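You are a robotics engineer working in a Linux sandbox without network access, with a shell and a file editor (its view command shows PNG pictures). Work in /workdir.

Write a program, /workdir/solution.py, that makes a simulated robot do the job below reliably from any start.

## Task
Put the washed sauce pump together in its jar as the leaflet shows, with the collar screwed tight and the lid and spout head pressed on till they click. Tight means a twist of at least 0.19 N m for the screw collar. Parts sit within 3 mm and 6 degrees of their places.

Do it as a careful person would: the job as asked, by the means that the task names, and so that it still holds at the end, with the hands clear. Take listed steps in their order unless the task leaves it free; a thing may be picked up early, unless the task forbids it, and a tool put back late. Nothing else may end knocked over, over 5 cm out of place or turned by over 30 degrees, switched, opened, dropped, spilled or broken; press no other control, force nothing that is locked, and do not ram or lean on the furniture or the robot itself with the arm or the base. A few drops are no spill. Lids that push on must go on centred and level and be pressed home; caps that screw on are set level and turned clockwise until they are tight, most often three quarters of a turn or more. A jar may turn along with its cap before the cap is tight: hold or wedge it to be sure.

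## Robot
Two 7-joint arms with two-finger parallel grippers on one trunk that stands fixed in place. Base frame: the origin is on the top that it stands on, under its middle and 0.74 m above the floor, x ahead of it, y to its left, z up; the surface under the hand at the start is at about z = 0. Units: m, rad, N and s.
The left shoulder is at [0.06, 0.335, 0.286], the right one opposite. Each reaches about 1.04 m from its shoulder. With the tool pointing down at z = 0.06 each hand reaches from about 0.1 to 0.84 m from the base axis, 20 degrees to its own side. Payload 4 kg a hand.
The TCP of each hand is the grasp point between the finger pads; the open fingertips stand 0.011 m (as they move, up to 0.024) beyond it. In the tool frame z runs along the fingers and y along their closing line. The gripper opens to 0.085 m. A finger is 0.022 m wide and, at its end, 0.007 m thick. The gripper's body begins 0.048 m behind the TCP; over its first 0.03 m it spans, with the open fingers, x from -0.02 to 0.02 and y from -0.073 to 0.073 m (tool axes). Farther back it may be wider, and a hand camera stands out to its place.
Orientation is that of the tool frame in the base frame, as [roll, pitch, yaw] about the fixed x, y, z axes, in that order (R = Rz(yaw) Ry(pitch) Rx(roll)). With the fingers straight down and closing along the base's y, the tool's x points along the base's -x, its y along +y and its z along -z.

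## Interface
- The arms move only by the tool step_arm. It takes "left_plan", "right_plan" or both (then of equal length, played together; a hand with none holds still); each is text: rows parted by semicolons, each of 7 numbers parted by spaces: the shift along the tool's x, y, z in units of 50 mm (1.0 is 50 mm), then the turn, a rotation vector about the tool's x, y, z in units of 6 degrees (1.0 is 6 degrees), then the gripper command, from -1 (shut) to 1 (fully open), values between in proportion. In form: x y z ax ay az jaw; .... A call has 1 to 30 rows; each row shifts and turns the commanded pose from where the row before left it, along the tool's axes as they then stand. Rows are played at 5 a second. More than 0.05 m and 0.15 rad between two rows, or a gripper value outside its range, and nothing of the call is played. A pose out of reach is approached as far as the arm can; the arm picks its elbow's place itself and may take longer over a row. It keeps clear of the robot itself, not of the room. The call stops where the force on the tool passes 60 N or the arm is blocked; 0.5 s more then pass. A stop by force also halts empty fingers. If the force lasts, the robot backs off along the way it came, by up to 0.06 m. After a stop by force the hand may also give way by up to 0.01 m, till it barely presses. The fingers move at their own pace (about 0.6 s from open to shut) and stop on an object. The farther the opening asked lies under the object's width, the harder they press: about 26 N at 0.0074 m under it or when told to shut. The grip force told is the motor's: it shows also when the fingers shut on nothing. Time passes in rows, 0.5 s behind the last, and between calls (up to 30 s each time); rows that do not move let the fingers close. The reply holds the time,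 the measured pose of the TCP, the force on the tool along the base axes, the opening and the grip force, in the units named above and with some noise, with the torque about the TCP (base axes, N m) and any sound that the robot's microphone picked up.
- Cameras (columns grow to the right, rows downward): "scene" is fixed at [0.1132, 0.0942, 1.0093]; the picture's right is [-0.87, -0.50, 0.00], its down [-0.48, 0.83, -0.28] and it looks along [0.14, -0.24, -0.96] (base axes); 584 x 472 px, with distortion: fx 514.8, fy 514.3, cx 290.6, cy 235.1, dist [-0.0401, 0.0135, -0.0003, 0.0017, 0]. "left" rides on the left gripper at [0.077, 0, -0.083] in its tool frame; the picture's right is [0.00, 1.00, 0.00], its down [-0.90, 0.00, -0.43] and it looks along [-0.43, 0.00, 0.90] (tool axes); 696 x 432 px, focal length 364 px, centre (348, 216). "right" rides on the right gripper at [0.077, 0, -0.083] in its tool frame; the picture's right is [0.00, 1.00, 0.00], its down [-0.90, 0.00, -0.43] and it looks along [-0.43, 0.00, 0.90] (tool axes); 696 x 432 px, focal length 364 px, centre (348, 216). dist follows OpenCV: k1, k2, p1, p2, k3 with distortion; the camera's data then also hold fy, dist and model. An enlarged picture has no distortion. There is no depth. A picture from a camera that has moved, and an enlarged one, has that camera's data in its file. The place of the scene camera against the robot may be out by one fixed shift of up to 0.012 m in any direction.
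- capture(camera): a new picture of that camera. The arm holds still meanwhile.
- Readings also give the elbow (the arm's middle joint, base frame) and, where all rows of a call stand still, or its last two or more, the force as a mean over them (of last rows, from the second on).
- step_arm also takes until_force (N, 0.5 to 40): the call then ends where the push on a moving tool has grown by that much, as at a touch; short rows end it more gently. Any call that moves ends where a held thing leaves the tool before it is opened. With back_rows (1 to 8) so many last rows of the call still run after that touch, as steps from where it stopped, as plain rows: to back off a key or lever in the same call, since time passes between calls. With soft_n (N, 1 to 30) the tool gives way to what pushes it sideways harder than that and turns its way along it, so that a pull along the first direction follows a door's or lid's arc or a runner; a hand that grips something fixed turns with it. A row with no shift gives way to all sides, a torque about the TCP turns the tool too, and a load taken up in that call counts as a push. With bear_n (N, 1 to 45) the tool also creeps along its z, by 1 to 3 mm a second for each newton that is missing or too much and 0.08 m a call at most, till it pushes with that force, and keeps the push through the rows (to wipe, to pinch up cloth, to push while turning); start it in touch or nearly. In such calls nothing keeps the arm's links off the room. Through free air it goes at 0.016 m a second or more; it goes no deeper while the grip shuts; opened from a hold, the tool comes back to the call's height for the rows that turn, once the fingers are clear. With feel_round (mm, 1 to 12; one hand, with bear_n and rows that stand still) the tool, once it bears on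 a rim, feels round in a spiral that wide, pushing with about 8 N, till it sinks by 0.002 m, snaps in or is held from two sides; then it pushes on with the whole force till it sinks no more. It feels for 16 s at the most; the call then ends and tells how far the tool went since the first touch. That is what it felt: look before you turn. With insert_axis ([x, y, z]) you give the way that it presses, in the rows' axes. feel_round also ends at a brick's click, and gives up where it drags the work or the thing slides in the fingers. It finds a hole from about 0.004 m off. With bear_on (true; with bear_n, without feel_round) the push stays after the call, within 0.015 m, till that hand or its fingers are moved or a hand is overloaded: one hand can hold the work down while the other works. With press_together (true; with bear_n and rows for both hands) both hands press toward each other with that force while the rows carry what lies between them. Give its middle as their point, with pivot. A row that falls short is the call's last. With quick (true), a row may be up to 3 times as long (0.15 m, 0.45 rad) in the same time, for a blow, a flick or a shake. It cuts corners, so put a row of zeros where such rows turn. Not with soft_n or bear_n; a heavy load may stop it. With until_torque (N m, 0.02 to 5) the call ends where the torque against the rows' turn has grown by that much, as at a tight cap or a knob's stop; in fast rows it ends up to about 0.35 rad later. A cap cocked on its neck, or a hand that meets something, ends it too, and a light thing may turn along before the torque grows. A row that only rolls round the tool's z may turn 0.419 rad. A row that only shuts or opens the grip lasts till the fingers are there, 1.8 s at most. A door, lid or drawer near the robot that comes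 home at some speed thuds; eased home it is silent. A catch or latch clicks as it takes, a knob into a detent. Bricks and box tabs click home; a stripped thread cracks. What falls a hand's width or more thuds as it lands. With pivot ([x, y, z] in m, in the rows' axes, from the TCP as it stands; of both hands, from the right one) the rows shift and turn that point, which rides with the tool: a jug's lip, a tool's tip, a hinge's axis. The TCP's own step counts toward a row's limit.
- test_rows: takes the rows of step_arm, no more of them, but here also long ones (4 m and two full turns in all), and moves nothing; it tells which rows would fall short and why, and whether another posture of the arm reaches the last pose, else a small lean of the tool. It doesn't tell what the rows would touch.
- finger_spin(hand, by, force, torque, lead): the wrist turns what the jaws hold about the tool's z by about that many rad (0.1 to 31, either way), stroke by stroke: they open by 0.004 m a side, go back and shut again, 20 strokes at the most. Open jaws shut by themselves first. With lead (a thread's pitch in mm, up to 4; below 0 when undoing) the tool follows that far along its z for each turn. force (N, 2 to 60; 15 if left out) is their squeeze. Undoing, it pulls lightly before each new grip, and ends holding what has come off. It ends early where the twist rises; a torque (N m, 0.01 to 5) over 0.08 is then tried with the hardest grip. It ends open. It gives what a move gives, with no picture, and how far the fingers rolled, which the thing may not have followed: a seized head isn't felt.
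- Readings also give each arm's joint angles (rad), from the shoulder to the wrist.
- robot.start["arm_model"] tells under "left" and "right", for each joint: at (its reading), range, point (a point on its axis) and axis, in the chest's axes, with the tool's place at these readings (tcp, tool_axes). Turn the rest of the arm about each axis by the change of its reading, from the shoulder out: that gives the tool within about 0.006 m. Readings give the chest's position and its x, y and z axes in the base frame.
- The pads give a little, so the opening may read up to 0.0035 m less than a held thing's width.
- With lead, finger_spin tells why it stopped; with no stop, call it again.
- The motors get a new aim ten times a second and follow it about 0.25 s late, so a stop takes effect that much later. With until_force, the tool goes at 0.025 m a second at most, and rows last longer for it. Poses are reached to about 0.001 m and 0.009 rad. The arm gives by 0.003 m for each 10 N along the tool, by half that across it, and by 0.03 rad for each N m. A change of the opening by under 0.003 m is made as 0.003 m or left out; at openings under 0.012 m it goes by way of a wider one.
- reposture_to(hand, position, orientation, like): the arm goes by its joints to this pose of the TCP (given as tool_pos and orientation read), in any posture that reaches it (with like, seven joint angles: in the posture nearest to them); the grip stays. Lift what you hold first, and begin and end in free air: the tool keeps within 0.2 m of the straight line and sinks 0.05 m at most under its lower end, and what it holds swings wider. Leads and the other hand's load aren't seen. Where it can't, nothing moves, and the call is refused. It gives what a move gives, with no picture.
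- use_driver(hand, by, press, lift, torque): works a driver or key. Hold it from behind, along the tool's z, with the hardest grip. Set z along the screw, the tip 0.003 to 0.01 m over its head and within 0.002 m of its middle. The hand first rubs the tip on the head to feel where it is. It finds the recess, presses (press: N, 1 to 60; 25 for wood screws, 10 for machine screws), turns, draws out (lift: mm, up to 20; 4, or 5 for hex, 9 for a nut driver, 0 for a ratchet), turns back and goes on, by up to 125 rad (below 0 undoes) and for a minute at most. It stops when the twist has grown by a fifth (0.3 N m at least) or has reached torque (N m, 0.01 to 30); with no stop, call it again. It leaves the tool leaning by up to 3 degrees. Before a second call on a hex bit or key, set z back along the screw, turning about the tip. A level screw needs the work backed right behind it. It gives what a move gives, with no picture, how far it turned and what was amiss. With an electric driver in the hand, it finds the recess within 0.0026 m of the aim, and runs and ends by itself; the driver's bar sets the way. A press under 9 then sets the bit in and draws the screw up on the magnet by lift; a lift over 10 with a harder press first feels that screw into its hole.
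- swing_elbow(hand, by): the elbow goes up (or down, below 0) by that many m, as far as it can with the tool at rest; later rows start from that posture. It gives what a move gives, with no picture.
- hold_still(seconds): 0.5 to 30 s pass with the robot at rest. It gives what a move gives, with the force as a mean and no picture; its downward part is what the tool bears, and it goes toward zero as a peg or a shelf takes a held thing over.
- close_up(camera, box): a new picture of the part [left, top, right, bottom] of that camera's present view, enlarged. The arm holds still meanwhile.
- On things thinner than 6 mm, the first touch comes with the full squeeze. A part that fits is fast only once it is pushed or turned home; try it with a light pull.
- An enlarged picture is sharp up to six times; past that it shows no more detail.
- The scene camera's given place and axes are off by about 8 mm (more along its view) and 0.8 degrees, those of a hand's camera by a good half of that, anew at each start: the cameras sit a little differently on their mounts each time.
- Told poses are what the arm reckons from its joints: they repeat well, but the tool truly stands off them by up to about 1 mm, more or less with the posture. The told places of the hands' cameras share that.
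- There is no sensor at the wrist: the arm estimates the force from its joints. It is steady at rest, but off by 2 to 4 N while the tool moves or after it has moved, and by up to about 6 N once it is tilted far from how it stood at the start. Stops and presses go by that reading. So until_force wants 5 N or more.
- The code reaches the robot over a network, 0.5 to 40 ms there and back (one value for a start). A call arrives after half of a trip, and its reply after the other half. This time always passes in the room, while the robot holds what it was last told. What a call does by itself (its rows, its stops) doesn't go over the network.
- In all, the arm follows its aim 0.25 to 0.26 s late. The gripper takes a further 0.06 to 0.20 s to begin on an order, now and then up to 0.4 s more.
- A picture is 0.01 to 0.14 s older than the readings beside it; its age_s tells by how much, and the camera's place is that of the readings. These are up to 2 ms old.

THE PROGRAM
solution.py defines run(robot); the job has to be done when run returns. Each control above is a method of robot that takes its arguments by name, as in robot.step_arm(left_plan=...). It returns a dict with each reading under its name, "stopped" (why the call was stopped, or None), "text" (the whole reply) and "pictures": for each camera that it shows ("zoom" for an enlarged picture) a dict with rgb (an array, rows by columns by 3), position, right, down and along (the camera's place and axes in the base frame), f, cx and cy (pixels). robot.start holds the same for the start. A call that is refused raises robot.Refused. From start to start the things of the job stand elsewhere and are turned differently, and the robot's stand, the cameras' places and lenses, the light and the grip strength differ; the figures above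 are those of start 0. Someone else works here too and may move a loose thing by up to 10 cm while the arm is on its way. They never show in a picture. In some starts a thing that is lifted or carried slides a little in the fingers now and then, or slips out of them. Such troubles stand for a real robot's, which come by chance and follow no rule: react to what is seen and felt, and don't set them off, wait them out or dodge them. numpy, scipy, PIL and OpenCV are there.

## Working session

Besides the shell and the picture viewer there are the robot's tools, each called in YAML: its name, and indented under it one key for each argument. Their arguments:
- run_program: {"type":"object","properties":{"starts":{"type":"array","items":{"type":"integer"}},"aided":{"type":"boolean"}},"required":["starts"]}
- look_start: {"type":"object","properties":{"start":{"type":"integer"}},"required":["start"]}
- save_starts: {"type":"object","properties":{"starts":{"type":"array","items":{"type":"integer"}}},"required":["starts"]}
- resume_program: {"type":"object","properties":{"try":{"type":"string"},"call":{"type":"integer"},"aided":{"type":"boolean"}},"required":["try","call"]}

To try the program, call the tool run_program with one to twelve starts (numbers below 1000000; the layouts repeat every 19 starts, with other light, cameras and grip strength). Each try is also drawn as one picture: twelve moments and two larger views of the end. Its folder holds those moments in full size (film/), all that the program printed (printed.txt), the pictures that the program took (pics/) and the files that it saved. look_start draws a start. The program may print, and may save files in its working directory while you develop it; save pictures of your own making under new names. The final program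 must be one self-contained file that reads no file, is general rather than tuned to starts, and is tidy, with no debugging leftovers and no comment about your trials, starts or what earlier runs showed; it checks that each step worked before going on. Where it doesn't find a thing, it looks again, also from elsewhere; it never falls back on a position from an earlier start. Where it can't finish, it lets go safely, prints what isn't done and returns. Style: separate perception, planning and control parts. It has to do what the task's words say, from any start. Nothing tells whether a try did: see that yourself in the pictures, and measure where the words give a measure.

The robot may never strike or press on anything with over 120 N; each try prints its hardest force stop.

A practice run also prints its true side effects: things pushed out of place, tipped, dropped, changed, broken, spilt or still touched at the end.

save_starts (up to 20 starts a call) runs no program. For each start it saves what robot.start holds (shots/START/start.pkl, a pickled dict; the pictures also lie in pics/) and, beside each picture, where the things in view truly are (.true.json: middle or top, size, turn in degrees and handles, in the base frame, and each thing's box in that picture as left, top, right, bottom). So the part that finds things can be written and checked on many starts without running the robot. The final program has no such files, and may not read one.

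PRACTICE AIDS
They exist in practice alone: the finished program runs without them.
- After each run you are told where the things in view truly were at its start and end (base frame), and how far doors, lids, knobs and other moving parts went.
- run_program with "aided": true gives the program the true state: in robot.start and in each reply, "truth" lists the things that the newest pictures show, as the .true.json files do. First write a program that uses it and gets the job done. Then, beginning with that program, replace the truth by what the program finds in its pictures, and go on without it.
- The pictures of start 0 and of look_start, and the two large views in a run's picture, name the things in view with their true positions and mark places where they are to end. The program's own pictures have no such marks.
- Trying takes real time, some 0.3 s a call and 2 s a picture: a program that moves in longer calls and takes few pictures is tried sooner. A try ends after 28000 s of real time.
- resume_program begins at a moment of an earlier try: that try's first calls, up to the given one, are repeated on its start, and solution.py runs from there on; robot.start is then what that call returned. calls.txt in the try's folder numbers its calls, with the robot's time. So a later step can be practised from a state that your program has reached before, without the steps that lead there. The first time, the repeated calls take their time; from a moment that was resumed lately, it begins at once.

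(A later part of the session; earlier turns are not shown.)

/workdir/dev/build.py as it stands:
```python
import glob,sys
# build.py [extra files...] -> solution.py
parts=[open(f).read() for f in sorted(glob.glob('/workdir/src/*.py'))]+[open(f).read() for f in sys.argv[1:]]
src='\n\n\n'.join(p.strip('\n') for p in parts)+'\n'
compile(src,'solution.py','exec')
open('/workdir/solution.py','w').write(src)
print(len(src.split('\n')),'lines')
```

```bash
cd /workdir && cat src/35_finding.py; sed -n 1,200p src/10_geometry.py
```

```text
# ======================================================================================
# Perception: finding the things
# ======================================================================================

def glance(thing, pose, views, shifts):
    """Like search, over several wide views, where it also counts that the thing stands out by its colour."""
    totals, counts = np.zeros((2, len(shifts)))
    for view in views:
        pixels = view.project_shifted(transform(pose, thing.shape.samples), shifts)
        coloured = view.picture.coloured(thing.colour)
        inside = sample(coloured, pixels)
        shares = (inside != 0).mean(axis=1)
        counts += shares
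        likely = (inside > 0).mean(axis=1) > 0.1 + 0.25 * shares
        if likely.any():
            around = sample(coloured, 2 * pixels[likely] - pixels[likely].mean(axis=1)[:, None])
            totals[likely] += ((around < 0).mean(axis=1) - (inside[likely] < 0).mean(axis=1)) / 2 * shares[likely]
            totals[likely] += edge_scores(thing, pose, view, shifts[likely], 0.6 * thing.coarse_step)
    scores = totals / (counts + 0.5)
    return Fit(shifted(pose, shifts[np.argmax(scores)]), float(scores.max()))


def rate(thing, pose, views):
    """How well wide views, taken together, bear out that the thing is near the pose. None if they cannot tell."""
    shares = np.array([view.shows(transform(pose, thing.shape.samples)).mean() for view in views])
    clearest = [i for i in np.argsort(-shares)[:3] if shares[i] > 0.4]
    if shares[clearest].sum() < 0.75:
        return None
    fits = [fit_resting(thing, pose, views[i], 8 * MM) for i in clearest]
    looks = [glance(thing, fit.pose, [views[i]], np.zeros((1, 3))).support for i, fit in zip(clearest, fits)]
    return Fit(best_of(fits).pose, float(np.mean([fit.support for fit in fits]) + np.mean(looks)) / 2)


def scan(thing, lies, views, region, height=0.0):
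    """The places, the best first, where wide views show the thing in one of these lies on a level top."""
    tile, places, cleared = 0.12, [], [view.cleared(height) for view in views]
    shifts = lattice(tile / 2, thing.coarse_step)
    poses = [pose for lie in lies for pose in turns_of(thing, raised(lie, height), 2.5 * thing.coarse_step,
                                                     thing.swing)]
    for x, y in product(*(np.arange(low, high, tile) + tile / 2 for low, high in region)):
        points = thing.middle(poses[0]) + (x, y, 0) + shifts
        near = [view for view in cleared if view.covers(points).any()]
        if any(sample(view.picture.coloured(thing.colour), view.project(points[None])).max() > 0 for view in near):
            places += [glance(thing, shifted(pose, (x, y, 0)), near, shifts) for pose in poses]
    return distinct(thing, filter(None, (rate(thing, fit.pose, views) for fit in distinct(thing, places)[:4])))


def distinct(thing, fits):
    """The fits, the best first, without those that lie right next to a better one."""
    kept = []
    for fit in sorted(fits, key=lambda fit: -fit.support):
        middle = thing.middle(fit.pose)
        if fit.support > 0 and all(np.linalg.norm(middle - thing.middle(other.pose)) > 0.01 for other in kept):
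            kept.append(fit)
    return kept


def settle(thing, pose, views, reach):
    """Refines the pose of a thing that may slide, turn and roll, but that keeps its height and its tilt."""
    axis = pose[:3, 2]
    if abs(axis[2]) > 0.7:
        frame, spread = make_pose(thing.middle(pose)), (0.01, 0.01, 0.4 * MM, 0.003, 0.003, 0.5)
    else:
        frame = upright(*thing.middle(pose), np.arctan2(axis[1], axis[0]))
        spread = (0.01, 0.01, 0.4 * MM, 0.5 * (thing.period > 0), 0.005, 0.2)
    return refine(thing, pose, views, frame, spread, reach)


def fit_resting(thing, guess, view, reach):
    """The best fit, within reach of the guess, of a thing that rests in the same way."""
    step = max(reach / 8, MM)
    swing = np.pi if thing.shape.radius < 0.04 else 1.5 * reach / thing.shape.radius
    rough = best_of(search(thing, pose, [view], lattice(reach, step), step)
                    for pose in turns_of(thing, guess, 3 * step, swing)).pose
    return best_of(settle(thing, pose, [view], 2 * step) for pose in (guess, rough))


def fit_loose(thing, guess, views, reach):
    """The best fit near the guess of a thing that may lie in any way, even on or against another one."""
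    step = max(thing.shape.radius / 14, 2 * MM)
    foot = np.append(thing.middle(guess)[:2], thing.shape.heights(guess)[0])
    shifts = np.vstack([lattice(reach, step) + height * UP for height in np.arange(0, 0.021, step)])

    def best_in(lies):
        rough = [search(thing, shifted(pose, foot), views, shifts, step)
                 for lie in lies for pose in turns_of(thing, lie, 3 * step)]
        return best_of(refine(thing, fit.pose, views, make_pose(thing.middle(fit.pose)), 3 * [0.005] + 3 * [0.2],
                              2 * step) for fit in sorted(rough, key=lambda fit: -fit.support)[:8])

    free = best_in(thing.lies)
    if thing.sure / 4 < free.support < thing.sure:
        free = best_of([free, best_in(thing.leanings)])
    grounded = best_of(settle(thing, thing.on_table(free.pose @ upright(0, 0, slide)), views, 3 * MM)
                       for slide in (0, -8 * MM, 8 * MM))
    return grounded if grounded.support > 0.9 * free.support else free


def fit_held(thing, guess, view, pads):
    """The best fit of a thing that may have slid down, swung or spun between the pads, whose frame is given."""
    slides = np.outer(np.arange(-4, 21) * MM, -guess[:3, 2])
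    swung = [displaced(guess, (0, 0, 0, 0, angle, 0), pads) for angle in np.linspace(-0.2, 0.2, 17)]
    spun = [guess @ upright(0, 0, 0, angle) for angle in np.linspace(-0.3, 0.3, 20) if thing.period]
    rough = best_of(search(thing, pose, [view], slides, MM) for pose in swung + spun).pose
    return best_of(refine(thing, pose, [view], pads, (0.7 * MM, 0.5 * MM, 5 * MM, 0.01, 0.05, 0.03), 2 * MM)
                   for pose in (guess, rough))


def fit_threaded(thing, guess, view, rise):
    """The best fit of a thing that stands on the upright axis of the guess, up to rise above it."""
    angles = np.linspace(-0.3, 0.3, 13) if thing.period else [0]
    rough = [best_of(search(thing, raised(turned(guess, angle), height), [view], lattice(MM, MM), MM)
                     for angle in angles) for height in np.arange(0, rise, 2 * MM)]
    spread = (0.5 * MM, 0.5 * MM, 5 * MM, 0.02, 0.02, 0.2)
    return best_of(refine(thing, fit.pose, [view], make_pose(thing.top(fit.pose)), spread, 2 * MM)
                   for fit in sorted(rough, key=lambda fit: -fit.support)[:4])


def covers_dark(barrel, view, radius, height):
    """Whether something bright hides this circle of the barrel's black valve seat, in a view down its bore.

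    The darker side of the circle counts, as a sheen can light up the other.
    """
    def shades(radius, height):
        circle = np.array([radius * heading(angle) + height * UP for angle in np.linspace(0, 2 * np.pi, 48)])
        return sample(view.picture.rgb, view.project(transform(barrel, circle))[None]).mean(axis=-1)

    return np.percentile(shades(radius, height), 20) > np.median(shades(0.013, 0.1)) / 2


def calibrate(thing, guess, views):
    """The correction of a camera's mount, and the pose of a thing on the table, that explain all its views."""
    spread = np.array([0.005, 0.005, 0.005, 0.008, 0.008, 0.008, 0.02, 0.02, 0.0005, 0.002, 0.002, 0.1])

    def unpack(values):
        steps = values * spread
        return make_pose(steps[:3], turn(steps[3:6])), displaced(guess, steps[6:], guess)

    def residuals(values):
        correction, pose = unpack(values)
        return np.concatenate([found.residuals(inverse(view.pose @ correction) @ pose, scale / 2)
                               for view, found in zip(views, matches)] + [values])

    values, matches, shifts = np.zeros(12), [], lattice(0.024, 3 * MM, np.eye(3))
    for view in views:
        rough = best_of(search(thing, pose, [view], shifts, 2.5 * MM) for pose in turns_of(thing, guess, 5 * MM, 0.05))
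        alone = refine(thing, rough.pose, [view], rough.pose, (0.02, 0.02, 0.02, 0.015, 0.015, 0.1), 4 * MM)
        matches.append(match_edges(thing.shape, alone.pose, view, MM))
    for scale, reach in zip(np.array([10, 3, 1.5, 0.8, 0.4]) * MM, np.array([3, 1.5, 0.8, 0.4, 0.4]) * MM):
        values = least_squares(residuals, values, max_nfev=10).x
        correction, pose = unpack(values)
        matches = [match_edges(thing.shape, pose, view.corrected(correction), reach) for view in views]
    return correction, Fit(pose, float(np.median([judge(thing, pose, [view.corrected(correction)]).support
                                                  for view in views])))


def face_label(jar, views):
    """The jar's pose, turned by quarters so that its -y wall is the one with the most print on it.

    Grazing views count for little, and a wall that none shows ranks between a blank and a printed one.
    """
    across, up = np.meshgrid(np.arange(-36, 36, 0.5) * MM, np.arange(47, 60) * MM)
    wall = np.column_stack([across.ravel(), np.full(across.size, -0.0603), up.ravel()])

    def print_on(pose):
        points, amounts, weights = transform(pose, wall), [0.025], [1e-4]
        for view in views:
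            squareness = unit(view.eye - points.mean(axis=0)) @ -pose[:3, 1]
            if squareness > 0.1 and view.shows(points).all():
                shades = np.log(sample(view.picture.rgb, view.project(points).reshape(*up.shape, 2))[..., 1] + 10.0)
                amounts.append(cv2.morphologyEx(shades, cv2.MORPH_BLACKHAT, np.ones((1, 13), np.uint8)).mean())
                weights.append(min(squareness, 0.3) ** 4)
        return np.average(amounts, weights=weights)

    return max((turned(jar, quarter * np.pi / 2) for quarter in range(4)), key=print_on)


class Camera:
    """The camera on one hand. Its pose follows from that of the tool, read at rest."""

    def __init__(self, robot, arm):
        self.robot, self.arm, self.calibrated = robot, arm, False
        picture = robot.start["pictures"][arm.side]
        axes = Rotation.from_matrix(np.column_stack([picture[axis] for axis in ("right", "down", "along")]))
        self.mount = inverse(arm.pose) @ make_pose(picture["position"], axes.as_matrix())
        self.lens = View(picture, np.eye(4))

    def capture(self):
        self.arm.settle()
        return self.robot.capture(camera=self.arm.side)["pictures"][self.arm.side]

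    @cached_property
    def table_tint(self):
        """How the table under the hand looks to this camera."""
        view = View(self.capture(), self.arm.pose @ self.mount)
        table = lattice(0.15, 0.01) + self.arm.pose[:3, 3] * (1, 1, 0)
        return np.median(sample(view.picture.tint(), view.project(table[None, view.covers(table)]))[0], axis=0)

    def look(self):
        return View(self.capture(), self.arm.pose @ self.mount, self.table_tint)

    def zoom(self, points, margin):
        """An enlarged view of the points, with margin metres to spare around them."""
        self.arm.settle()
        pose = self.arm.pose @ self.mount
        local = transform(inverse(pose), points)
        pixels, spare = self.lens.project(local), margin / self.lens.pixel_size(local.mean(axis=0))
        low, high = np.clip([pixels.min(axis=0) - spare, pixels.max(axis=0) + spare], 0, self.lens.size)
        size = self.lens.size * max(*(high - low) / self.lens.size, 1 / 6)
        corner = np.clip((low + high - size) / 2, 0, self.lens.size - size)
        box = [int(value) for value in (*corner, *(corner + size))]
        return View(self.robot.close_up(camera=self.arm.side, box=box)["pictures"]["zoom"], pose, self.table_tint)

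# ======================================================================================
# Geometry
# ======================================================================================

def make_pose(position=(0, 0, 0), rotation=None):
    pose = np.eye(4)
    pose[:3, 3] = position
    if rotation is not None:
        pose[:3, :3] = rotation
    return pose


def turn(rotvec):
    return Rotation.from_rotvec(rotvec).as_matrix()


def rotvec_of(rotation):
    return Rotation.from_matrix(rotation).as_rotvec()


def turn_onto(start, end):
    """The least rotation that takes one unit vector onto another."""
    axis = np.cross(start, end)
    return turn(unit(axis) * np.arctan2(np.linalg.norm(axis), start @ end))


def upright(x, y, z=0.0, yaw=0.0):
    return make_pose((x, y, z), turn([0, 0, yaw]))


def inverse(pose):
    return make_pose(-pose[:3, :3].T @ pose[:3, 3], pose[:3, :3].T)


def transform(pose, points):
    return np.asarray(points) @ pose[:3, :3].T + pose[:3, 3]


def shifted(pose, shift):
    return make_pose(pose[:3, 3] + shift, pose[:3, :3])


def raised(pose, height):
    return shifted(pose, height * UP)


def turned(pose, angle, centre=None):
    """The pose after a turn about the vertical through the centre, or through its own origin."""
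    return displaced(pose, [0, 0, 0, 0, 0, angle], make_pose(pose[:3, 3] if centre is None else centre))


def displaced(pose, step, frame):
    """The pose after a shift (step[:3]) and a turn (step[3:]) in the given frame."""
    return frame @ make_pose(step[:3], turn(step[3:])) @ inverse(frame) @ pose


def blend(start, end, share):
    rotation = start[:3, :3] @ turn(share * rotvec_of(start[:3, :3].T @ end[:3, :3]))
    return make_pose((1 - share) * start[:3, 3] + share * end[:3, 3], rotation)


def distance(a, b):
    return float(np.linalg.norm(a[:3, 3] - b[:3, 3]))


def ground_distance(a, b):
    return float(np.linalg.norm(a[:2, 3] - b[:2, 3]))


def angle_between(a, b):
    return float(np.linalg.norm(rotvec_of(a[:3, :3].T @ b[:3, :3])))


def yaw_of(pose):
    return float(np.arctan2(pose[1, 0], pose[0, 0]))


def tilt_of(pose):
    return float(np.arccos(np.clip(pose[2, 2], -1, 1)))


def is_standing(pose):
    return tilt_of(pose) < 0.5


def is_overturned(pose):
    return tilt_of(pose) > np.pi - 0.5


def wrap(angle, period=2 * np.pi):
    return (angle + period / 2) % period - period / 2


def unit(vectors):
    return vectors / np.maximum(np.linalg.norm(vectors, axis=-1, keepdims=True), 1e-12)


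def heading(yaw):
    return np.array([np.cos(yaw), np.sin(yaw), 0.0])


def tool_pose(position, yaw, pitch=0.0):
    """Fingers down, the hand's camera looking towards yaw; pitch swings the fingers that way too."""
    return make_pose(position, turn([0, 0, yaw]) @ turn([0, -pitch, 0]) @ np.diag([-1.0, 1.0, -1.0]))
```

```bash
cd /workdir && python3 dev/build.py && python3 -m pyflakes solution.py 2>&1 | head; grep -n -i "truth\|open(\|debug\|TEST\|start [0-9]" solution.py | head; cp solution.py dev/solution_v2.py; rm -rf dev/src_ctx10; cp -r src dev/src_ctx10
```

```text
1980 lines
python3.13: No module named pyflakes
527:COLOURS = dict(         # least and greatest tint, measured from that of the table
539:    The maps are large, so only the latest few of all pictures are kept.
1277:    """One arm: its latest readings, the pose that it was last sent to, and its moves."""
```

run_program:
  starts: [117,118,119,120,121,122,123,124]

```text
start 117: the program ran to its end; ended at 1171 s after 582 calls; force stops 0; side effects: none; picture: runs/037_start117/film.png
truly, at the start (base frame, m): sauce jar middle [0.268, -0.021, 0.05], turned -94.0 degrees; pump barrel middle [0.412, -0.33, 0.061], turned -94.0 degrees; valve ball middle [0.44, 0.031, 0.009], turned -136.0 degrees; pump spring middle [0.185, -0.278, 0.029], turned -121.0 degrees; pump plunger middle [0.432, -0.416, 0.048], turned 85.0 degrees; guide bush middle [0.428, -0.104, 0.009], turned 67.0 degrees; portion ring middle [0.385, -0.222, 0.008], turned -120.0 degrees; jar lid middle [0.241, 0.162, 0.017], turned -106.0 degrees; screw collar middle [0.377, 0.327, 0.018], turned 143.0 degrees; spout head middle [0.422, 0.141, 0.016], turned -100.0 degrees; leaflet middle [0.609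, -0.105, 0.133], turned -89.0 degrees; ball rest middle [0.259, -0.185, 0.01], turned -90.0 degrees
truly, at the end (base frame, m): sauce jar middle [0.268, -0.021, 0.05], turned -94.0 degrees; portion ring middle [0.268, -0.021, 0.158], turned -90.0 degrees; jar lid middle [0.268, -0.021, 0.109], turned -93.0 degrees; screw collar middle [0.268, -0.021, 0.132], turned 84.0 degrees; spout head middle [0.232, -0.019, 0.196], turned -94.0 degrees
The lid is in.
The barrel is in.
The ball is in.
The spring is in.
The plunger is in.
The bush is in.
collar: it is no longer where it was seen
The collar is in.
The ring is in.
The spout is in.

start 118: the program ran to its end; ended at 1360 s after 682 calls; force stops 0; side effects: none; picture: runs/037_start118/film.png
truly, at the start (base frame, m): sauce jar middle [0.362, 0.089, 0.05], turned 86.0 degrees; pump barrel middle [0.417, -0.105, 0.061], turned 143.0 degrees; valve ball middle [0.291, -0.237, 0.009], turned 178.0 degrees; pump spring middle [0.542, -0.015, 0.029], turned -106.0 degrees; pump plunger middle [0.494, -0.191, 0.048], turned 116.0 degrees; guide bush middle [0.128, -0.061, 0.009], turned 56.0 degrees; portion ring middle [0.393, -0.307, 0.008], turned -178.0 degrees; jar lid middle [0.226, 0.257, 0.017], turned 179.0 degrees; screw collar middle [0.356, 0.32, 0.018], turned 156.0 degrees; spout head middle [0.473, 0.472, 0.016], turned 80.0 degrees; leaflet middle [0.673, 0.103, 0.133], turned -91.0 degrees; ball rest middle [0.309, -0.035, 0.01], turned -90.0 degrees
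truly, at the end (base frame, m): sauce jar middle [0.362, 0.089, 0.05], turned 86.0 degrees; portion ring middle [0.362, 0.088, 0.158], turned 44.0 degrees; jar lid middle [0.362, 0.089, 0.109], turned 176.0 degrees; screw collar middle [0.362, 0.089, 0.132], turned 101.0 degrees; spout head middle [0.398, 0.086, 0.196], turned 86.0 degrees
lid: stopped in row 13 (left hand): the held thing left the tool; the commanded pose is now the measured one
The lid is in.
The barrel is in.
The ball is in.
The spring is in.
plunger: stopped in row 6 (right hand): the held thing left the tool; the commanded pose is now the measured one
The plunger is in.
The bush is in.
collar: it is no longer where it was seen
The collar is in.
ring: stopped in row 3 (right hand): the held thing left the tool; the commanded pose is now the measured one
The ring is in.
The spout is in.

start 119: the program ran to its end; ended at 1221 s after 593 calls; force stops 0; side effects: none; picture: runs/037_start119/film.png
truly, at the start (base frame, m): sauce jar middle [0.332, 0.124, 0.05], turned -13.0 degrees; pump barrel middle [0.331, -0.139, 0.061], turned 112.0 degrees; valve ball middle [0.45, -0.239, 0.009], turned 40.0 degrees; pump spring middle [0.425, -0.159, 0.029], turned 99.0 degrees; pump plunger middle [0.18, -0.231, 0.048], turned 165.0 degrees; guide bush middle [0.172, -0.111, 0.009], turned -38.0 degrees; portion ring middle [0.478, -0.032, 0.008], turned -111.0 degrees; jar lid middle [0.339, 0.335, 0.017], turned -101.0 degrees; screw collar middle [0.483, 0.326, 0.018], turned -43.0 degrees; spout head middle [0.162, 0.226, 0.016], turned -173.0 degrees; ball rest middle [0.309, -0.035, 0.01], turned -90.0 degrees; leaflet middle [0.656, 0.098, 0.133], turned -88.0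 degrees
truly, at the end (base frame, m): sauce jar middle [0.332, 0.124, 0.05], turned -13.0 degrees; pump plunger middle [0.332, 0.124, 0.146], turned -166.0 degrees; portion ring middle [0.333, 0.124, 0.158], turned -110.0 degrees; jar lid middle [0.332, 0.124, 0.109], turned -104.0 degrees; screw collar middle [0.332, 0.124, 0.132], turned -70.0 degrees; spout head middle [0.323, 0.089, 0.196], turned -15.0 degrees
The lid is in.
The barrel is in.
The ball is in.
The spring is in.
The plunger is in.
The bush is in.
The collar is in.
The ring is in.
spout: stopped in row 6 (left hand): the held thing left the tool; the commanded pose is now the measured one
The spout is in.

start 120: the program ran to its end; ended at 1127 s after 539 calls; force stops 0; side effects: none; picture: runs/037_start120/film.png
truly, at the start (base frame, m): sauce jar middle [0.221, 0.073, 0.05], turned -6.0 degrees; pump barrel middle [0.396, -0.321, 0.061], turned -28.0 degrees; valve ball middle [0.399, -0.071, 0.009], turned 8.0 degrees; pump spring middle [0.465, -0.177, 0.029], turned -58.0 degrees; pump plunger middle [0.352, -0.064, 0.048], turned -80.0 degrees; guide bush middle [0.345, -0.135, 0.009], turned -80.0 degrees; portion ring middle [0.482, -0.052, 0.008], turned 156.0 degrees; jar lid middle [0.301, 0.242, 0.017], turned 177.0 degrees; screw collar middle [0.473, 0.224, 0.018], turned -179.0 degrees; spout head middle [0.391, 0.099, 0.016], turned -38.0 degrees; leaflet middle [0.638, 0.055, 0.133], turned -90.0 degrees; ball rest middle [0.259, -0.085, 0.01], turned -90.0 degrees
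truly, at the end (base frame, m): sauce jar middle [0.221, 0.073, 0.05], turned -7.0 degrees; portion ring middle [0.221, 0.071, 0.158], turned 125.0 degrees; jar lid middle [0.221, 0.073, 0.109], turned 174.0 degrees; screw collar middle [0.221, 0.073, 0.132], turned 152.0 degrees; spout head middle [0.217, 0.036, 0.196], turned -6.0 degrees
The lid is in.
The barrel is in.
The ball is in.
The spring is in.
The plunger is in.
The bush is in.
The collar is in.
The ring is in.
The spout is in.

start 121: the program ran to its end; ended at 1114 s after 547 calls; force stops 0; side effects: none; picture: runs/037_start121/film.png
truly, at the start (base frame, m): sauce jar middle [0.299, -0.049, 0.05], turned -101.0 degrees; pump barrel middle [0.434, -0.182, 0.061], turned 80.0 degrees; valve ball middle [0.229, -0.302, 0.009], turned -110.0 degrees; pump spring middle [0.152, 0.062, 0.029], turned -114.0 degrees; pump plunger middle [0.157, -0.131, 0.048], turned -173.0 degrees; guide bush middle [0.326, -0.334, 0.009], turned -25.0 degrees; portion ring middle [0.407, -0.298, 0.008], turned 130.0 degrees; jar lid middle [0.24, 0.162, 0.017], turned 176.0 degrees; screw collar middle [0.449, -0.029, 0.018], turned -127.0 degrees; spout head middle [0.397, 0.23, 0.016], turned 119.0 degrees; leaflet middle [0.628, 0.006, 0.133], turned -91.0 degrees; ball rest middle [0.259, -0.185, 0.01], turned -90.0 degrees
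truly, at the end (base frame, m): sauce jar middle [0.299, -0.049, 0.05], turned -101.0 degrees; portion ring middle [0.3, -0.049, 0.158], turned 161.0 degrees; jar lid middle [0.299, -0.049, 0.109], turned 169.0 degrees; screw collar middle [0.299, -0.049, 0.132], turned -130.0 degrees; spout head middle [0.265, -0.042, 0.196], turned -101.0 degrees
The lid is in.
The barrel is in.
The ball is in.
The spring is in.
The plunger is in.
The bush is in.
The collar is in.
The ring is in.
The spout is in.

start 122: the program ran to its end; ended at 1344 s after 666 calls; force stops 0; side effects: none; picture: runs/037_start122/film.png
truly, at the start (base frame, m): sauce jar middle [0.282, -0.001, 0.05], turned 83.0 degrees; pump barrel middle [0.436, -0.042, 0.061], turned -120.0 degrees; valve ball middle [0.289, -0.427, 0.009], turned 63.0 degrees; pump spring middle [0.295, -0.272, 0.029], turned 148.0 degrees; pump plunger middle [0.422, -0.211, 0.048], turned -95.0 degrees; guide bush middle [0.348, -0.326, 0.009], turned -176.0 degrees; portion ring middle [0.264, -0.406, 0.008], turned 144.0 degrees; jar lid middle [0.226, 0.219, 0.017], turned -126.0 degrees; screw collar middle [0.195, 0.371, 0.018], turned 125.0 degrees; spout head middle [0.433, 0.358, 0.016], turned 68.0 degrees; leaflet middle [0.682, -0.039, 0.133], turned -89.0 degrees; ball rest middle [0.309, -0.135, 0.01], turned -90.0 degrees
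truly, at the end (base frame, m): sauce jar middle [0.282, -0.001, 0.05], turned 83.0 degrees; portion ring middle [0.282, -0.002, 0.158], turned -126.0 degrees; jar lid middle [0.282, -0.001, 0.109], turned -97.0 degrees; screw collar middle [0.282, -0.001, 0.132], turned 104.0 degrees; spout head middle [0.318, -0.007, 0.196], turned 82.0 degrees
The lid is in.
The barrel is in.
The ball is in.
The spring is in.
The plunger is in.
bush: it is no longer where it was seen
bush: stopped in row 22 (right hand): the held thing left the tool; the commanded pose is now the measured one
The bush is in.
The collar is in.
The ring is in.
The spout is in.

start 123: the program ran to its end; ended at 1104 s after 561 calls; force stops 0; side effects: none; picture: runs/037_start123/film.png
truly, at the start (base frame, m): sauce jar middle [0.385, 0.001, 0.05], turned 169.0 degrees; pump barrel middle [0.353, -0.241, 0.061], turned 26.0 degrees; valve ball middle [0.331, -0.374, 0.009], turned 11.0 degrees; pump spring middle [0.211, 0.016, 0.029], turned 122.0 degrees; pump plunger middle [0.092, -0.217, 0.048], turned -110.0 degrees; guide bush middle [0.251, -0.333, 0.009], turned -127.0 degrees; portion ring middle [0.142, 0.007, 0.008], turned -94.0 degrees; jar lid middle [0.189, 0.147, 0.017], turned 14.0 degrees; screw collar middle [0.387, 0.265, 0.018], turned 0.0 degrees; spout head middle [0.485, 0.375, 0.016], turned -119.0 degrees; ball rest middle [0.259, -0.135, 0.01], turned -90.0 degrees; leaflet middle [0.622, 0.04, 0.133], turned -88.0 degrees
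truly, at the end (base frame, m): sauce jar middle [0.385, 0.0, 0.05], turned 169.0 degrees; portion ring middle [0.385, 0.001, 0.158], turned -65.0 degrees; jar lid middle [0.385, 0.0, 0.109], turned -11.0 degrees; screw collar middle [0.385, 0.0, 0.132], turned -23.0 degrees; spout head middle [0.391, 0.036, 0.196], turned 170.0 degrees
The lid is in.
The barrel is in.
The ball is in.
The spring is in.
The plunger is in.
The bush is in.
The collar is in.
The ring is in.
The spout is in.

start 124: the program ran to its end; ended at 1104 s after 539 calls; force stops 0; side effects: none; picture: runs/037_start124/film.png
truly, at the start (base frame, m): sauce jar middle [0.243, -0.022, 0.05], turned 73.0 degrees; pump barrel middle [0.169, -0.374, 0.061], turned 64.0 degrees; valve ball middle [0.376, -0.434, 0.009], turned -53.0 degrees; pump spring middle [0.444, -0.336, 0.029], turned -146.0 degrees; pump plunger middle [0.383, -0.151, 0.048], turned 95.0 degrees; guide bush middle [0.274, -0.261, 0.009], turned 124.0 degrees; portion ring middle [0.319, -0.182, 0.008], turned -81.0 degrees; jar lid middle [0.127, 0.172, 0.017], turned 110.0 degrees; screw collar middle [0.214, 0.315, 0.018], turned -163.0 degrees; spout head middle [0.392, 0.115, 0.016], turned 83.0 degrees; leaflet middle [0.592, -0.021, 0.133], turned -84.0 degrees; ball rest middle [0.259, -0.185, 0.01], turned -90.0 degrees
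truly, at the end (base frame, m): sauce jar middle [0.243, -0.022, 0.05], turned 73.0 degrees; portion ring middle [0.243, -0.023, 0.158], turned -51.0 degrees; jar lid middle [0.243, -0.022, 0.109], turned 73.0 degrees; screw collar middle [0.243, -0.022, 0.132], turned 143.0 degrees; spout head middle [0.277, -0.033, 0.196], turned 73.0 degrees
The lid is in.
The barrel is in.
The ball is in.
The spring is in.
The plunger is in.
The bush is in.
The collar is in.
The ring is in.
The spout is in.
```

View /workdir/runs/037_start118/film.png

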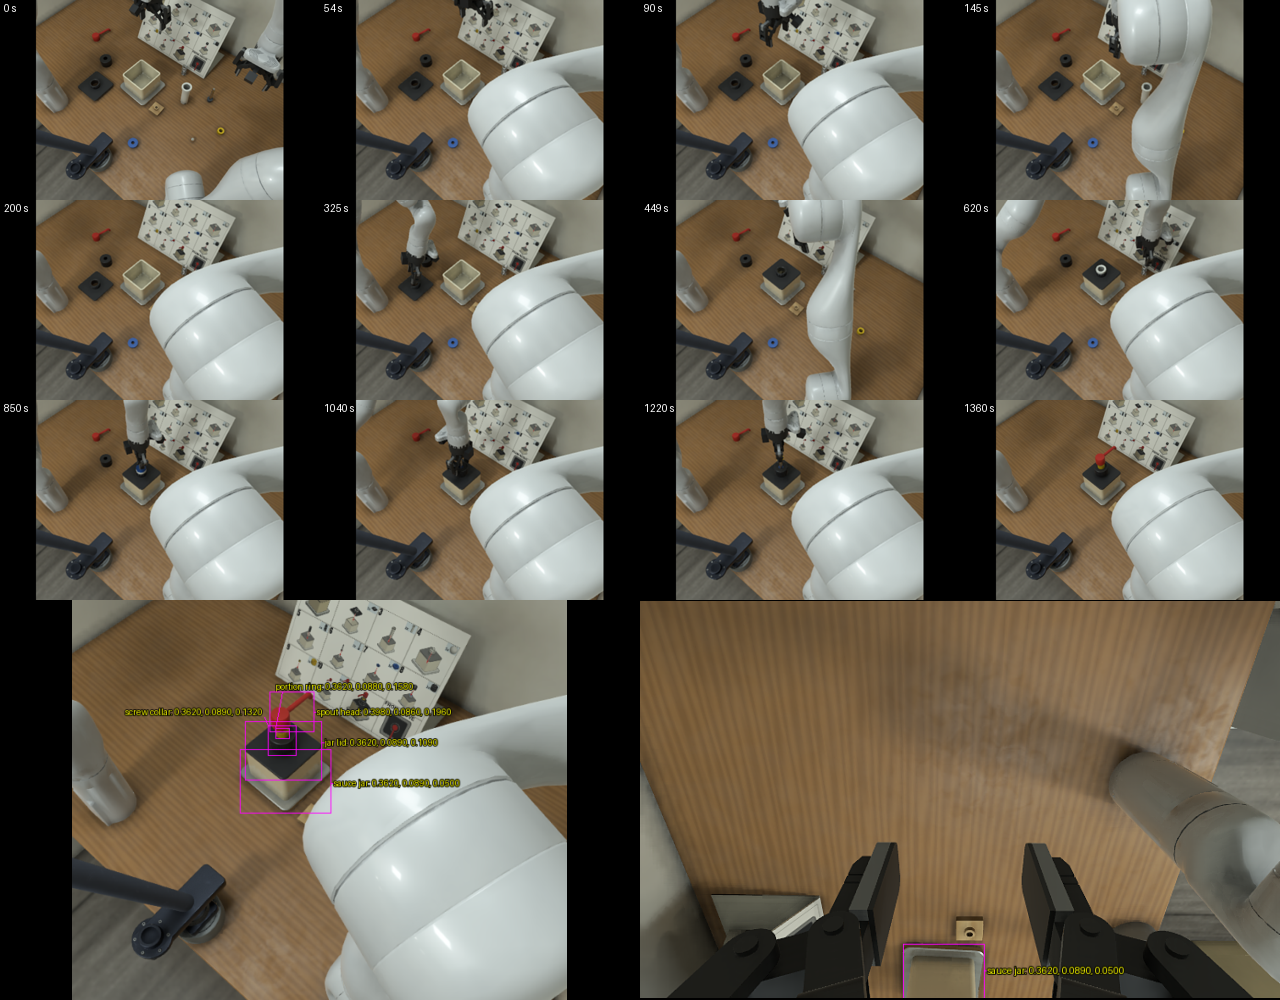

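run_program:
  starts: [125,126,127,128,129,130,131,132]

```text
start 125: the program ran to its end; ended at 1111 s after 544 calls; force stops 0; side effects: none; picture: runs/038_start125/film.png
truly, at the start (base frame, m): sauce jar middle [0.205, 0.094, 0.05], turned 9.0 degrees; pump barrel middle [0.326, -0.196, 0.061], turned -163.0 degrees; valve ball middle [0.425, -0.14, 0.009], turned -142.0 degrees; pump spring middle [0.095, -0.201, 0.029], turned -164.0 degrees; pump plunger middle [0.4, -0.204, 0.048], turned -77.0 degrees; guide bush middle [0.396, -0.052, 0.009], turned -80.0 degrees; portion ring middle [0.467, 0.027, 0.008], turned 123.0 degrees; jar lid middle [0.243, 0.316, 0.017], turned 160.0 degrees; screw collar middle [0.437, 0.205, 0.018], turned 78.0 degrees; spout head middle [0.38, 0.081, 0.016], turned -33.0 degrees; leaflet middle [0.638, 0.055, 0.133], turned -90.0 degrees; ball rest middle [0.259, -0.085, 0.01], turned -90.0 degrees
truly, at the end (base frame, m): sauce jar middle [0.205, 0.094, 0.05], turned 9.0 degrees; portion ring middle [0.206, 0.094, 0.158], turned 90.0 degrees; jar lid middle [0.205, 0.094, 0.109], turned 99.0 degrees; screw collar middle [0.205, 0.094, 0.132], turned 46.0 degrees; spout head middle [0.211, 0.058, 0.196], turned 9.0 degrees
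The lid is in.
The barrel is in.
The ball is in.
The spring is in.
The plunger is in.
The bush is in.
The collar is in.
The ring is in.
The spout is in.

start 126: the program ran to its end; ended at 16065 s after 6468 calls; force stops 0; side effects: none; picture: runs/038_start126/film.png
truly, at the start (base frame, m): sauce jar middle [0.457, 0.086, 0.05], turned -3.0 degrees; pump barrel middle [0.385, -0.377, 0.061], turned 55.0 degrees; valve ball middle [0.448, -0.327, 0.009], turned 109.0 degrees; pump spring middle [0.319, 0.141, 0.029], turned -136.0 degrees; pump plunger middle [0.293, -0.173, 0.048], turned 34.0 degrees; guide bush middle [0.383, -0.134, 0.009], turned -9.0 degrees; portion ring middle [0.474, -0.116, 0.008], turned -107.0 degrees; jar lid middle [0.232, 0.274, 0.017], turned -3.0 degrees; screw collar middle [0.307, 0.388, 0.018], turned -167.0 degrees; spout head middle [0.397, 0.241, 0.016], turned -141.0 degrees; leaflet middle [0.665, 0.047, 0.133], turned -88.0 degrees; ball rest middle [0.309, -0.085, 0.01], turned -90.0 degrees
truly, at the end (base frame, m): sauce jar middle [0.456, 0.087, 0.05], turned -3.0 degrees; pump plunger middle [0.305, 0.386, 0.132], turned -170.0 degrees; guide bush middle [0.305, 0.385, 0.123], turned -171.0 degrees; portion ring middle [0.474, -0.116, 0.008], turned -107.0 degrees; jar lid middle [0.305, 0.386, 0.086], turned 153.0 degrees; screw collar middle [0.305, 0.386, 0.118], turned -66.0 degrees; spout head middle [0.397, 0.241, 0.016], turned -141.0 degrees
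The lid is in.
barrel: stopped in row 18 (right hand): the held thing left the tool; the commanded pose is now the measured one
The barrel is in.
The ball is in.
The spring is in.
The plunger is in.
The bush is in.
collar: the lid is not where it was
It cannot be put back: the hand met something on its way down
collar: it is no longer where it was seen
collar: the lid is not where it was
collar: the lid is not where it was
collar: the lid is not where it was
collar: the lid is not where it was
collar: it is no longer where it was seen
collar: the lid is not where it was
collar: the lid is not where it was
collar: the lid is not where it was
collar: it turns without getting tight
collar: it is no longer where it was seen
collar: the lid is not where it was
collar: the lid is not where it was
collar: the lid is not where it was
collar: the lid is not where it was
Stopped: the collar would not go in. Not put in: collar, ring, spout.

start 127: the program ran to its end; ended at 1083 s after 530 calls; force stops 0; side effects: none; picture: runs/038_start127/film.png
truly, at the start (base frame, m): sauce jar middle [0.421, 0.108, 0.05], turned -24.0 degrees; pump barrel middle [0.545, -0.114, 0.061], turned 156.0 degrees; valve ball middle [0.511, 0.245, 0.009], turned 27.0 degrees; pump spring middle [0.232, 0.082, 0.029], turned 15.0 degrees; pump plunger middle [0.53, -0.181, 0.048], turned -174.0 degrees; guide bush middle [0.202, -0.192, 0.009], turned 73.0 degrees; portion ring middle [0.395, -0.182, 0.008], turned -153.0 degrees; jar lid middle [0.345, 0.299, 0.017], turned -87.0 degrees; screw collar middle [0.211, 0.404, 0.018], turned -10.0 degrees; spout head middle [0.398, 0.436, 0.016], turned -132.0 degrees; leaflet middle [0.65, 0.202, 0.133], turned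 -86.0 degrees; ball rest middle [0.309, -0.035, 0.01], turned -90.0 degrees
truly, at the end (base frame, m): sauce jar middle [0.421, 0.108, 0.05], turned -24.0 degrees; portion ring middle [0.422, 0.108, 0.16], turned -121.0 degrees; jar lid middle [0.421, 0.108, 0.11], turned -114.0 degrees; screw collar middle [0.421, 0.108, 0.133], turned -69.0 degrees; spout head middle [0.407, 0.075, 0.197], turned -24.0 degrees
The lid is in.
The barrel is in.
The ball is in.
The spring is in.
The plunger is in.
The bush is in.
The collar is in.
The ring is in.
The spout is in.

start 128: the program ran to its end; ended at 1060 s after 525 calls; force stops 0; side effects: none; picture: runs/038_start128/film.png
truly, at the start (base frame, m): sauce jar middle [0.373, 0.006, 0.05], turned -106.0 degrees; pump barrel middle [0.534, -0.05, 0.061], turned -59.0 degrees; valve ball middle [0.26, -0.317, 0.009], turned 60.0 degrees; pump spring middle [0.23, -0.077, 0.029], turned -23.0 degrees; pump plunger middle [0.152, -0.083, 0.048], turned 56.0 degrees; guide bush middle [0.495, -0.301, 0.009], turned 118.0 degrees; portion ring middle [0.363, -0.39, 0.008], turned 131.0 degrees; jar lid middle [0.312, 0.233, 0.017], turned -95.0 degrees; screw collar middle [0.444, 0.402, 0.018], turned 87.0 degrees; spout head middle [0.483, 0.272, 0.016], turned -156.0 degrees; leaflet middle [0.688, 0.005, 0.133], turned -90.0 degrees; ball rest middle [0.309, -0.135, 0.01], turned -90.0 degrees
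truly, at the end (base frame, m): sauce jar middle [0.373, 0.006, 0.05], turned -106.0 degrees; portion ring middle [0.374, 0.005, 0.158], turned -166.0 degrees; jar lid middle [0.373, 0.006, 0.109], turned -106.0 degrees; screw collar middle [0.373, 0.006, 0.132], turned 31.0 degrees; spout head middle [0.339, 0.015, 0.196], turned -105.0 degrees
The lid is in.
The barrel is in.
The ball is in.
The spring is in.
The plunger is in.
The bush is in.
The collar is in.
The ring is in.
The spout is in.

start 129: the program ran to its end; ended at 1288 s after 622 calls; force stops 0; side effects: none; picture: runs/038_start129/film.png
truly, at the start (base frame, m): sauce jar middle [0.289, 0.047, 0.05], turned -177.0 degrees; pump barrel middle [0.339, -0.096, 0.061], turned -116.0 degrees; valve ball middle [0.272, -0.285, 0.009], turned 126.0 degrees; pump spring middle [0.394, -0.301, 0.029], turned -119.0 degrees; pump plunger middle [0.396, -0.247, 0.048], turned 54.0 degrees; guide bush middle [0.422, -0.123, 0.009], turned -12.0 degrees; portion ring middle [0.227, -0.174, 0.008], turned -168.0 degrees; jar lid middle [0.42, 0.35, 0.017], turned 84.0 degrees; screw collar middle [0.233, 0.261, 0.018], turned -3.0 degrees; spout head middle [0.445, 0.067, 0.016], turned 30.0 degrees; leaflet middle [0.619, 0.054, 0.133], turned -87.0 degrees; ball rest middle [0.259, -0.085, 0.01], turned -90.0 degrees
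truly, at the end (base frame, m): sauce jar middle [0.194, 0.039, 0.05], turned -170.0 degrees; portion ring middle [0.194, 0.038, 0.158], turned -168.0 degrees; jar lid middle [0.194, 0.039, 0.109], turned 10.0 degrees; screw collar middle [0.194, 0.039, 0.132], turned -28.0 degrees; spout head middle [0.187, 0.074, 0.196], turned -169.0 degrees
The lid is in.
The barrel is in.
The ball is in.
The spring is in.
The plunger is in.
The bush is in.
The collar is in.
The ring is in.
The spout is in.

start 130: the program ran to its end; ended at 1133 s after 568 calls; force stops 0; side effects: none; picture: runs/038_start130/film.png
truly, at the start (base frame, m): sauce jar middle [0.412, 0.029, 0.05], turned -36.0 degrees; pump barrel middle [0.141, 0.025, 0.061], turned -170.0 degrees; valve ball middle [0.452, -0.24, 0.009], turned -103.0 degrees; pump spring middle [0.262, 0.007, 0.029], turned 86.0 degrees; pump plunger middle [0.195, -0.13, 0.048], turned 84.0 degrees; guide bush middle [0.24, -0.353, 0.009], turned 137.0 degrees; portion ring middle [0.437, -0.308, 0.008], turned 47.0 degrees; jar lid middle [0.431, 0.393, 0.017], turned 3.0 degrees; screw collar middle [0.296, 0.236, 0.018], turned 107.0 degrees; spout head middle [0.193, 0.17, 0.016], turned -44.0 degrees; leaflet middle [0.649, -0.039, 0.133], turned -93.0 degrees; ball rest middle [0.309, -0.135, 0.01], turned -90.0 degrees
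truly, at the end (base frame, m): sauce jar middle [0.412, 0.029, 0.05], turned -36.0 degrees; pump plunger middle [0.412, 0.029, 0.146], turned 116.0 degrees; portion ring middle [0.412, 0.029, 0.158], turned 74.0 degrees; jar lid middle [0.412, 0.029, 0.109], turned -35.0 degrees; screw collar middle [0.412, 0.029, 0.132], turned 82.0 degrees; spout head middle [0.391, 0.0, 0.196], turned -35.0 degrees
The lid is in.
The barrel is in.
The ball is in.
The spring is in.
The plunger is in.
The bush is in.
The collar is in.
The ring is in.
The spout is in.

start 131: the program ran to its end; ended at 1098 s after 540 calls; force stops 0; side effects: none; picture: runs/038_start131/film.png
truly, at the start (base frame, m): sauce jar middle [0.363, 0.127, 0.05], turned -156.0 degrees; pump barrel middle [0.497, -0.033, 0.061], turned 18.0 degrees; valve ball middle [0.232, 0.195, 0.009], turned -68.0 degrees; pump spring middle [0.35, -0.355, 0.029], turned 26.0 degrees; pump plunger middle [0.386, -0.014, 0.048], turned 35.0 degrees; guide bush middle [0.193, -0.067, 0.009], turned -179.0 degrees; portion ring middle [0.51, 0.08, 0.008], turned 55.0 degrees; jar lid middle [0.465, 0.345, 0.017], turned 170.0 degrees; screw collar middle [0.519, 0.195, 0.018], turned -59.0 degrees; spout head middle [0.202, 0.36, 0.016], turned -56.0 degrees; ball rest middle [0.309, -0.085, 0.01], turned -90.0 degrees; leaflet middle [0.68, 0.04, 0.133], turned -91.0 degrees
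truly, at the end (base frame, m): sauce jar middle [0.363, 0.127, 0.05], turned -156.0 degrees; pump plunger middle [0.363, 0.127, 0.146], turned 34.0 degrees; portion ring middle [0.363, 0.127, 0.158], turned 57.0 degrees; jar lid middle [0.363, 0.127, 0.109], turned 114.0 degrees; screw collar middle [0.363, 0.127, 0.132], turned -62.0 degrees; spout head middle [0.348, 0.16, 0.195], turned -156.0 degrees
The lid is in.
The barrel is in.
The ball is in.
The spring is in.
The plunger is in.
The bush is in.
The collar is in.
The ring is in.
The spout is in.

start 132: the program ran to its end; ended at 1192 s after 581 calls; force stops 0; side effects: none; picture: runs/038_start132/film.png
truly, at the start (base frame, m): sauce jar middle [0.194, -0.018, 0.05], turned 175.0 degrees; pump barrel middle [0.331, -0.27, 0.061], turned -170.0 degrees; valve ball middle [0.352, -0.45, 0.009], turned -37.0 degrees; pump spring middle [0.408, -0.294, 0.029], turned 11.0 degrees; pump plunger middle [0.289, -0.176, 0.048], turned 52.0 degrees; guide bush middle [0.148, -0.275, 0.009], turned -27.0 degrees; portion ring middle [0.266, -0.3, 0.008], turned 130.0 degrees; jar lid middle [0.401, -0.091, 0.017], turned -175.0 degrees; screw collar middle [0.25, 0.176, 0.018], turned -154.0 degrees; spout head middle [0.382, 0.057, 0.016], turned 47.0 degrees; leaflet middle [0.592, -0.079, 0.133], turned -89.0 degrees; ball rest middle [0.259, -0.235, 0.01], turned -90.0 degrees
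truly, at the end (base frame, m): sauce jar middle [0.174, 0.046, 0.05], turned 173.0 degrees; portion ring middle [0.174, 0.045, 0.158], turned 149.0 degrees; jar lid middle [0.174, 0.046, 0.109], turned 173.0 degrees; screw collar middle [0.174, 0.046, 0.132], turned 180.0 degrees; spout head middle [0.178, 0.081, 0.196], turned 173.0 degrees; ball rest middle [0.259, -0.235, 0.01], turned -90.0 degrees
The lid is in.
The barrel is in.
The ball is in.
The spring is in.
The plunger is in.
The bush is in.
The collar is in.
The ring is in.
The spout is in.
```

View /workdir/runs/038_start126/film.png

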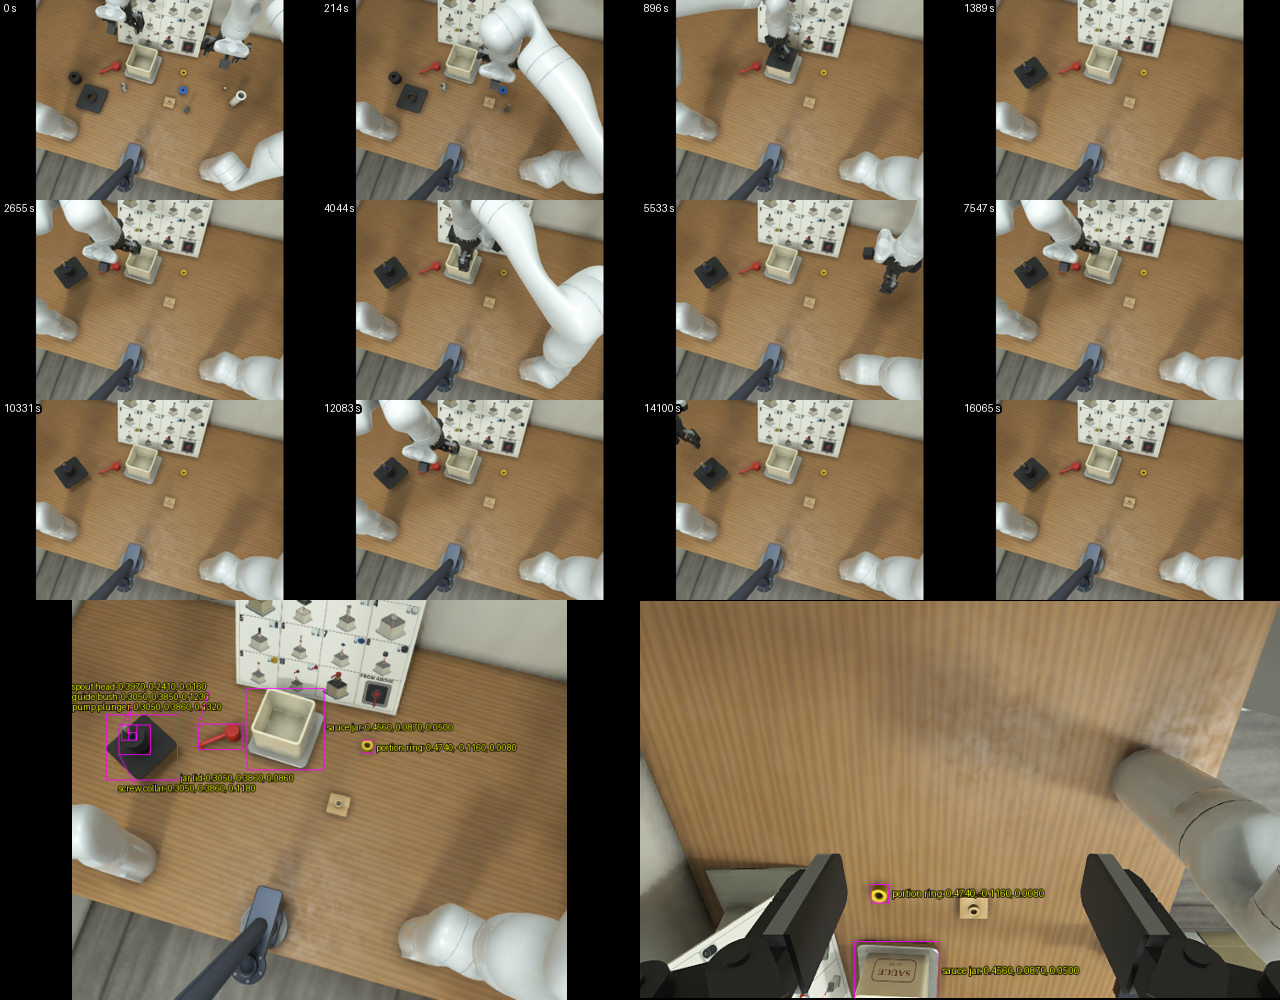

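```bash
cd /workdir; ls runs/038_start126 | head; ls runs/038_start126/pics | wc -l; grep -n "heard\|stopped" runs/038_start126/calls.txt | head -5; sed -n 470,560p runs/038_start126/calls.txt | cut -c1-150
```

```text
calls.txt
film
film.png
pics
printed.txt
solution.py
3970
470 918.7 s reposture_to
471 919.7 s hold_still
472 919.7 s close_up
473 920.3 s capture
474 926.7 s reposture_to
475 927.7 s hold_still
476 927.8 s close_up
477 929.2 s reposture_to
478 930.2 s hold_still
479 930.2 s close_up
480 936.2 s reposture_to
481 937.2 s hold_still
482 937.2 s capture
483 940.3 s reposture_to
484 941.4 s hold_still
485 941.4 s capture
486 943.6 s reposture_to
487 944.6 s hold_still
488 944.6 s capture
489 958.8 s reposture_to
490 959.8 s hold_still
491 959.8 s capture
492 970.3 s reposture_to
493 971.1 s reposture_to
494 972.1 s hold_still
495 972.1 s capture
496 975.2 s reposture_to
497 976.2 s hold_still
498 976.2 s capture
499 978.5 s reposture_to
500 979.5 s hold_still
501 979.5 s capture
502 993.6 s reposture_to
503 994.6 s hold_still
504 994.6 s capture
505 1032.7 s reposture_to
506 1034.3 s reposture_to
507 1035.3 s hold_still
508 1035.3 s close_up
509 1039.1 s reposture_to
510 1040.1 s hold_still
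511 1040.1 s close_up
512 1043.2 s reposture_to
513 1044.2 s hold_still
514 1044.2 s close_up
515 1049.2 s reposture_to
516 1050.2 s hold_still
517 1050.2 s capture
518 1053.3 s reposture_to
519 1054.3 s hold_still
520 1054.3 s capture
521 1056.5 s reposture_to
522 1057.5 s hold_still
523 1057.5 s capture
524 1071.6 s reposture_to
525 1072.6 s hold_still
526 1072.6 s capture
527 1075.6 s reposture_to
528 1076.6 s hold_still
529 1076.6 s capture
530 1079.9 s reposture_to
531 1080.9 s hold_still
532 1080.9 s capture
533 1086.2 s reposture_to
534 1087.2 s hold_still
535 1087.2 s capture
536 1092.2 s reposture_to
537 1093.2 s hold_still
538 1093.2 s capture
539 1096.7 s reposture_to
540 1097.4 s reposture_to
541 1098.4 s hold_still
542 1098.4 s capture
543 1101.5 s reposture_to
544 1102.5 s hold_still
545 1102.5 s capture
546 1104.8 s reposture_to
547 1105.8 s hold_still
548 1105.8 s capture
549 1120.0 s reposture_to
550 1121.0 s hold_still
551 1121.0 s capture
552 1123.9 s reposture_to
553 1124.9 s hold_still
554 1124.9 s capture
555 1128.2 s reposture_to
556 1129.2 s hold_still
557 1129.2 s capture
558 1134.6 s reposture_to
559 1135.6 s hold_still
560 1135.6 s capture
```

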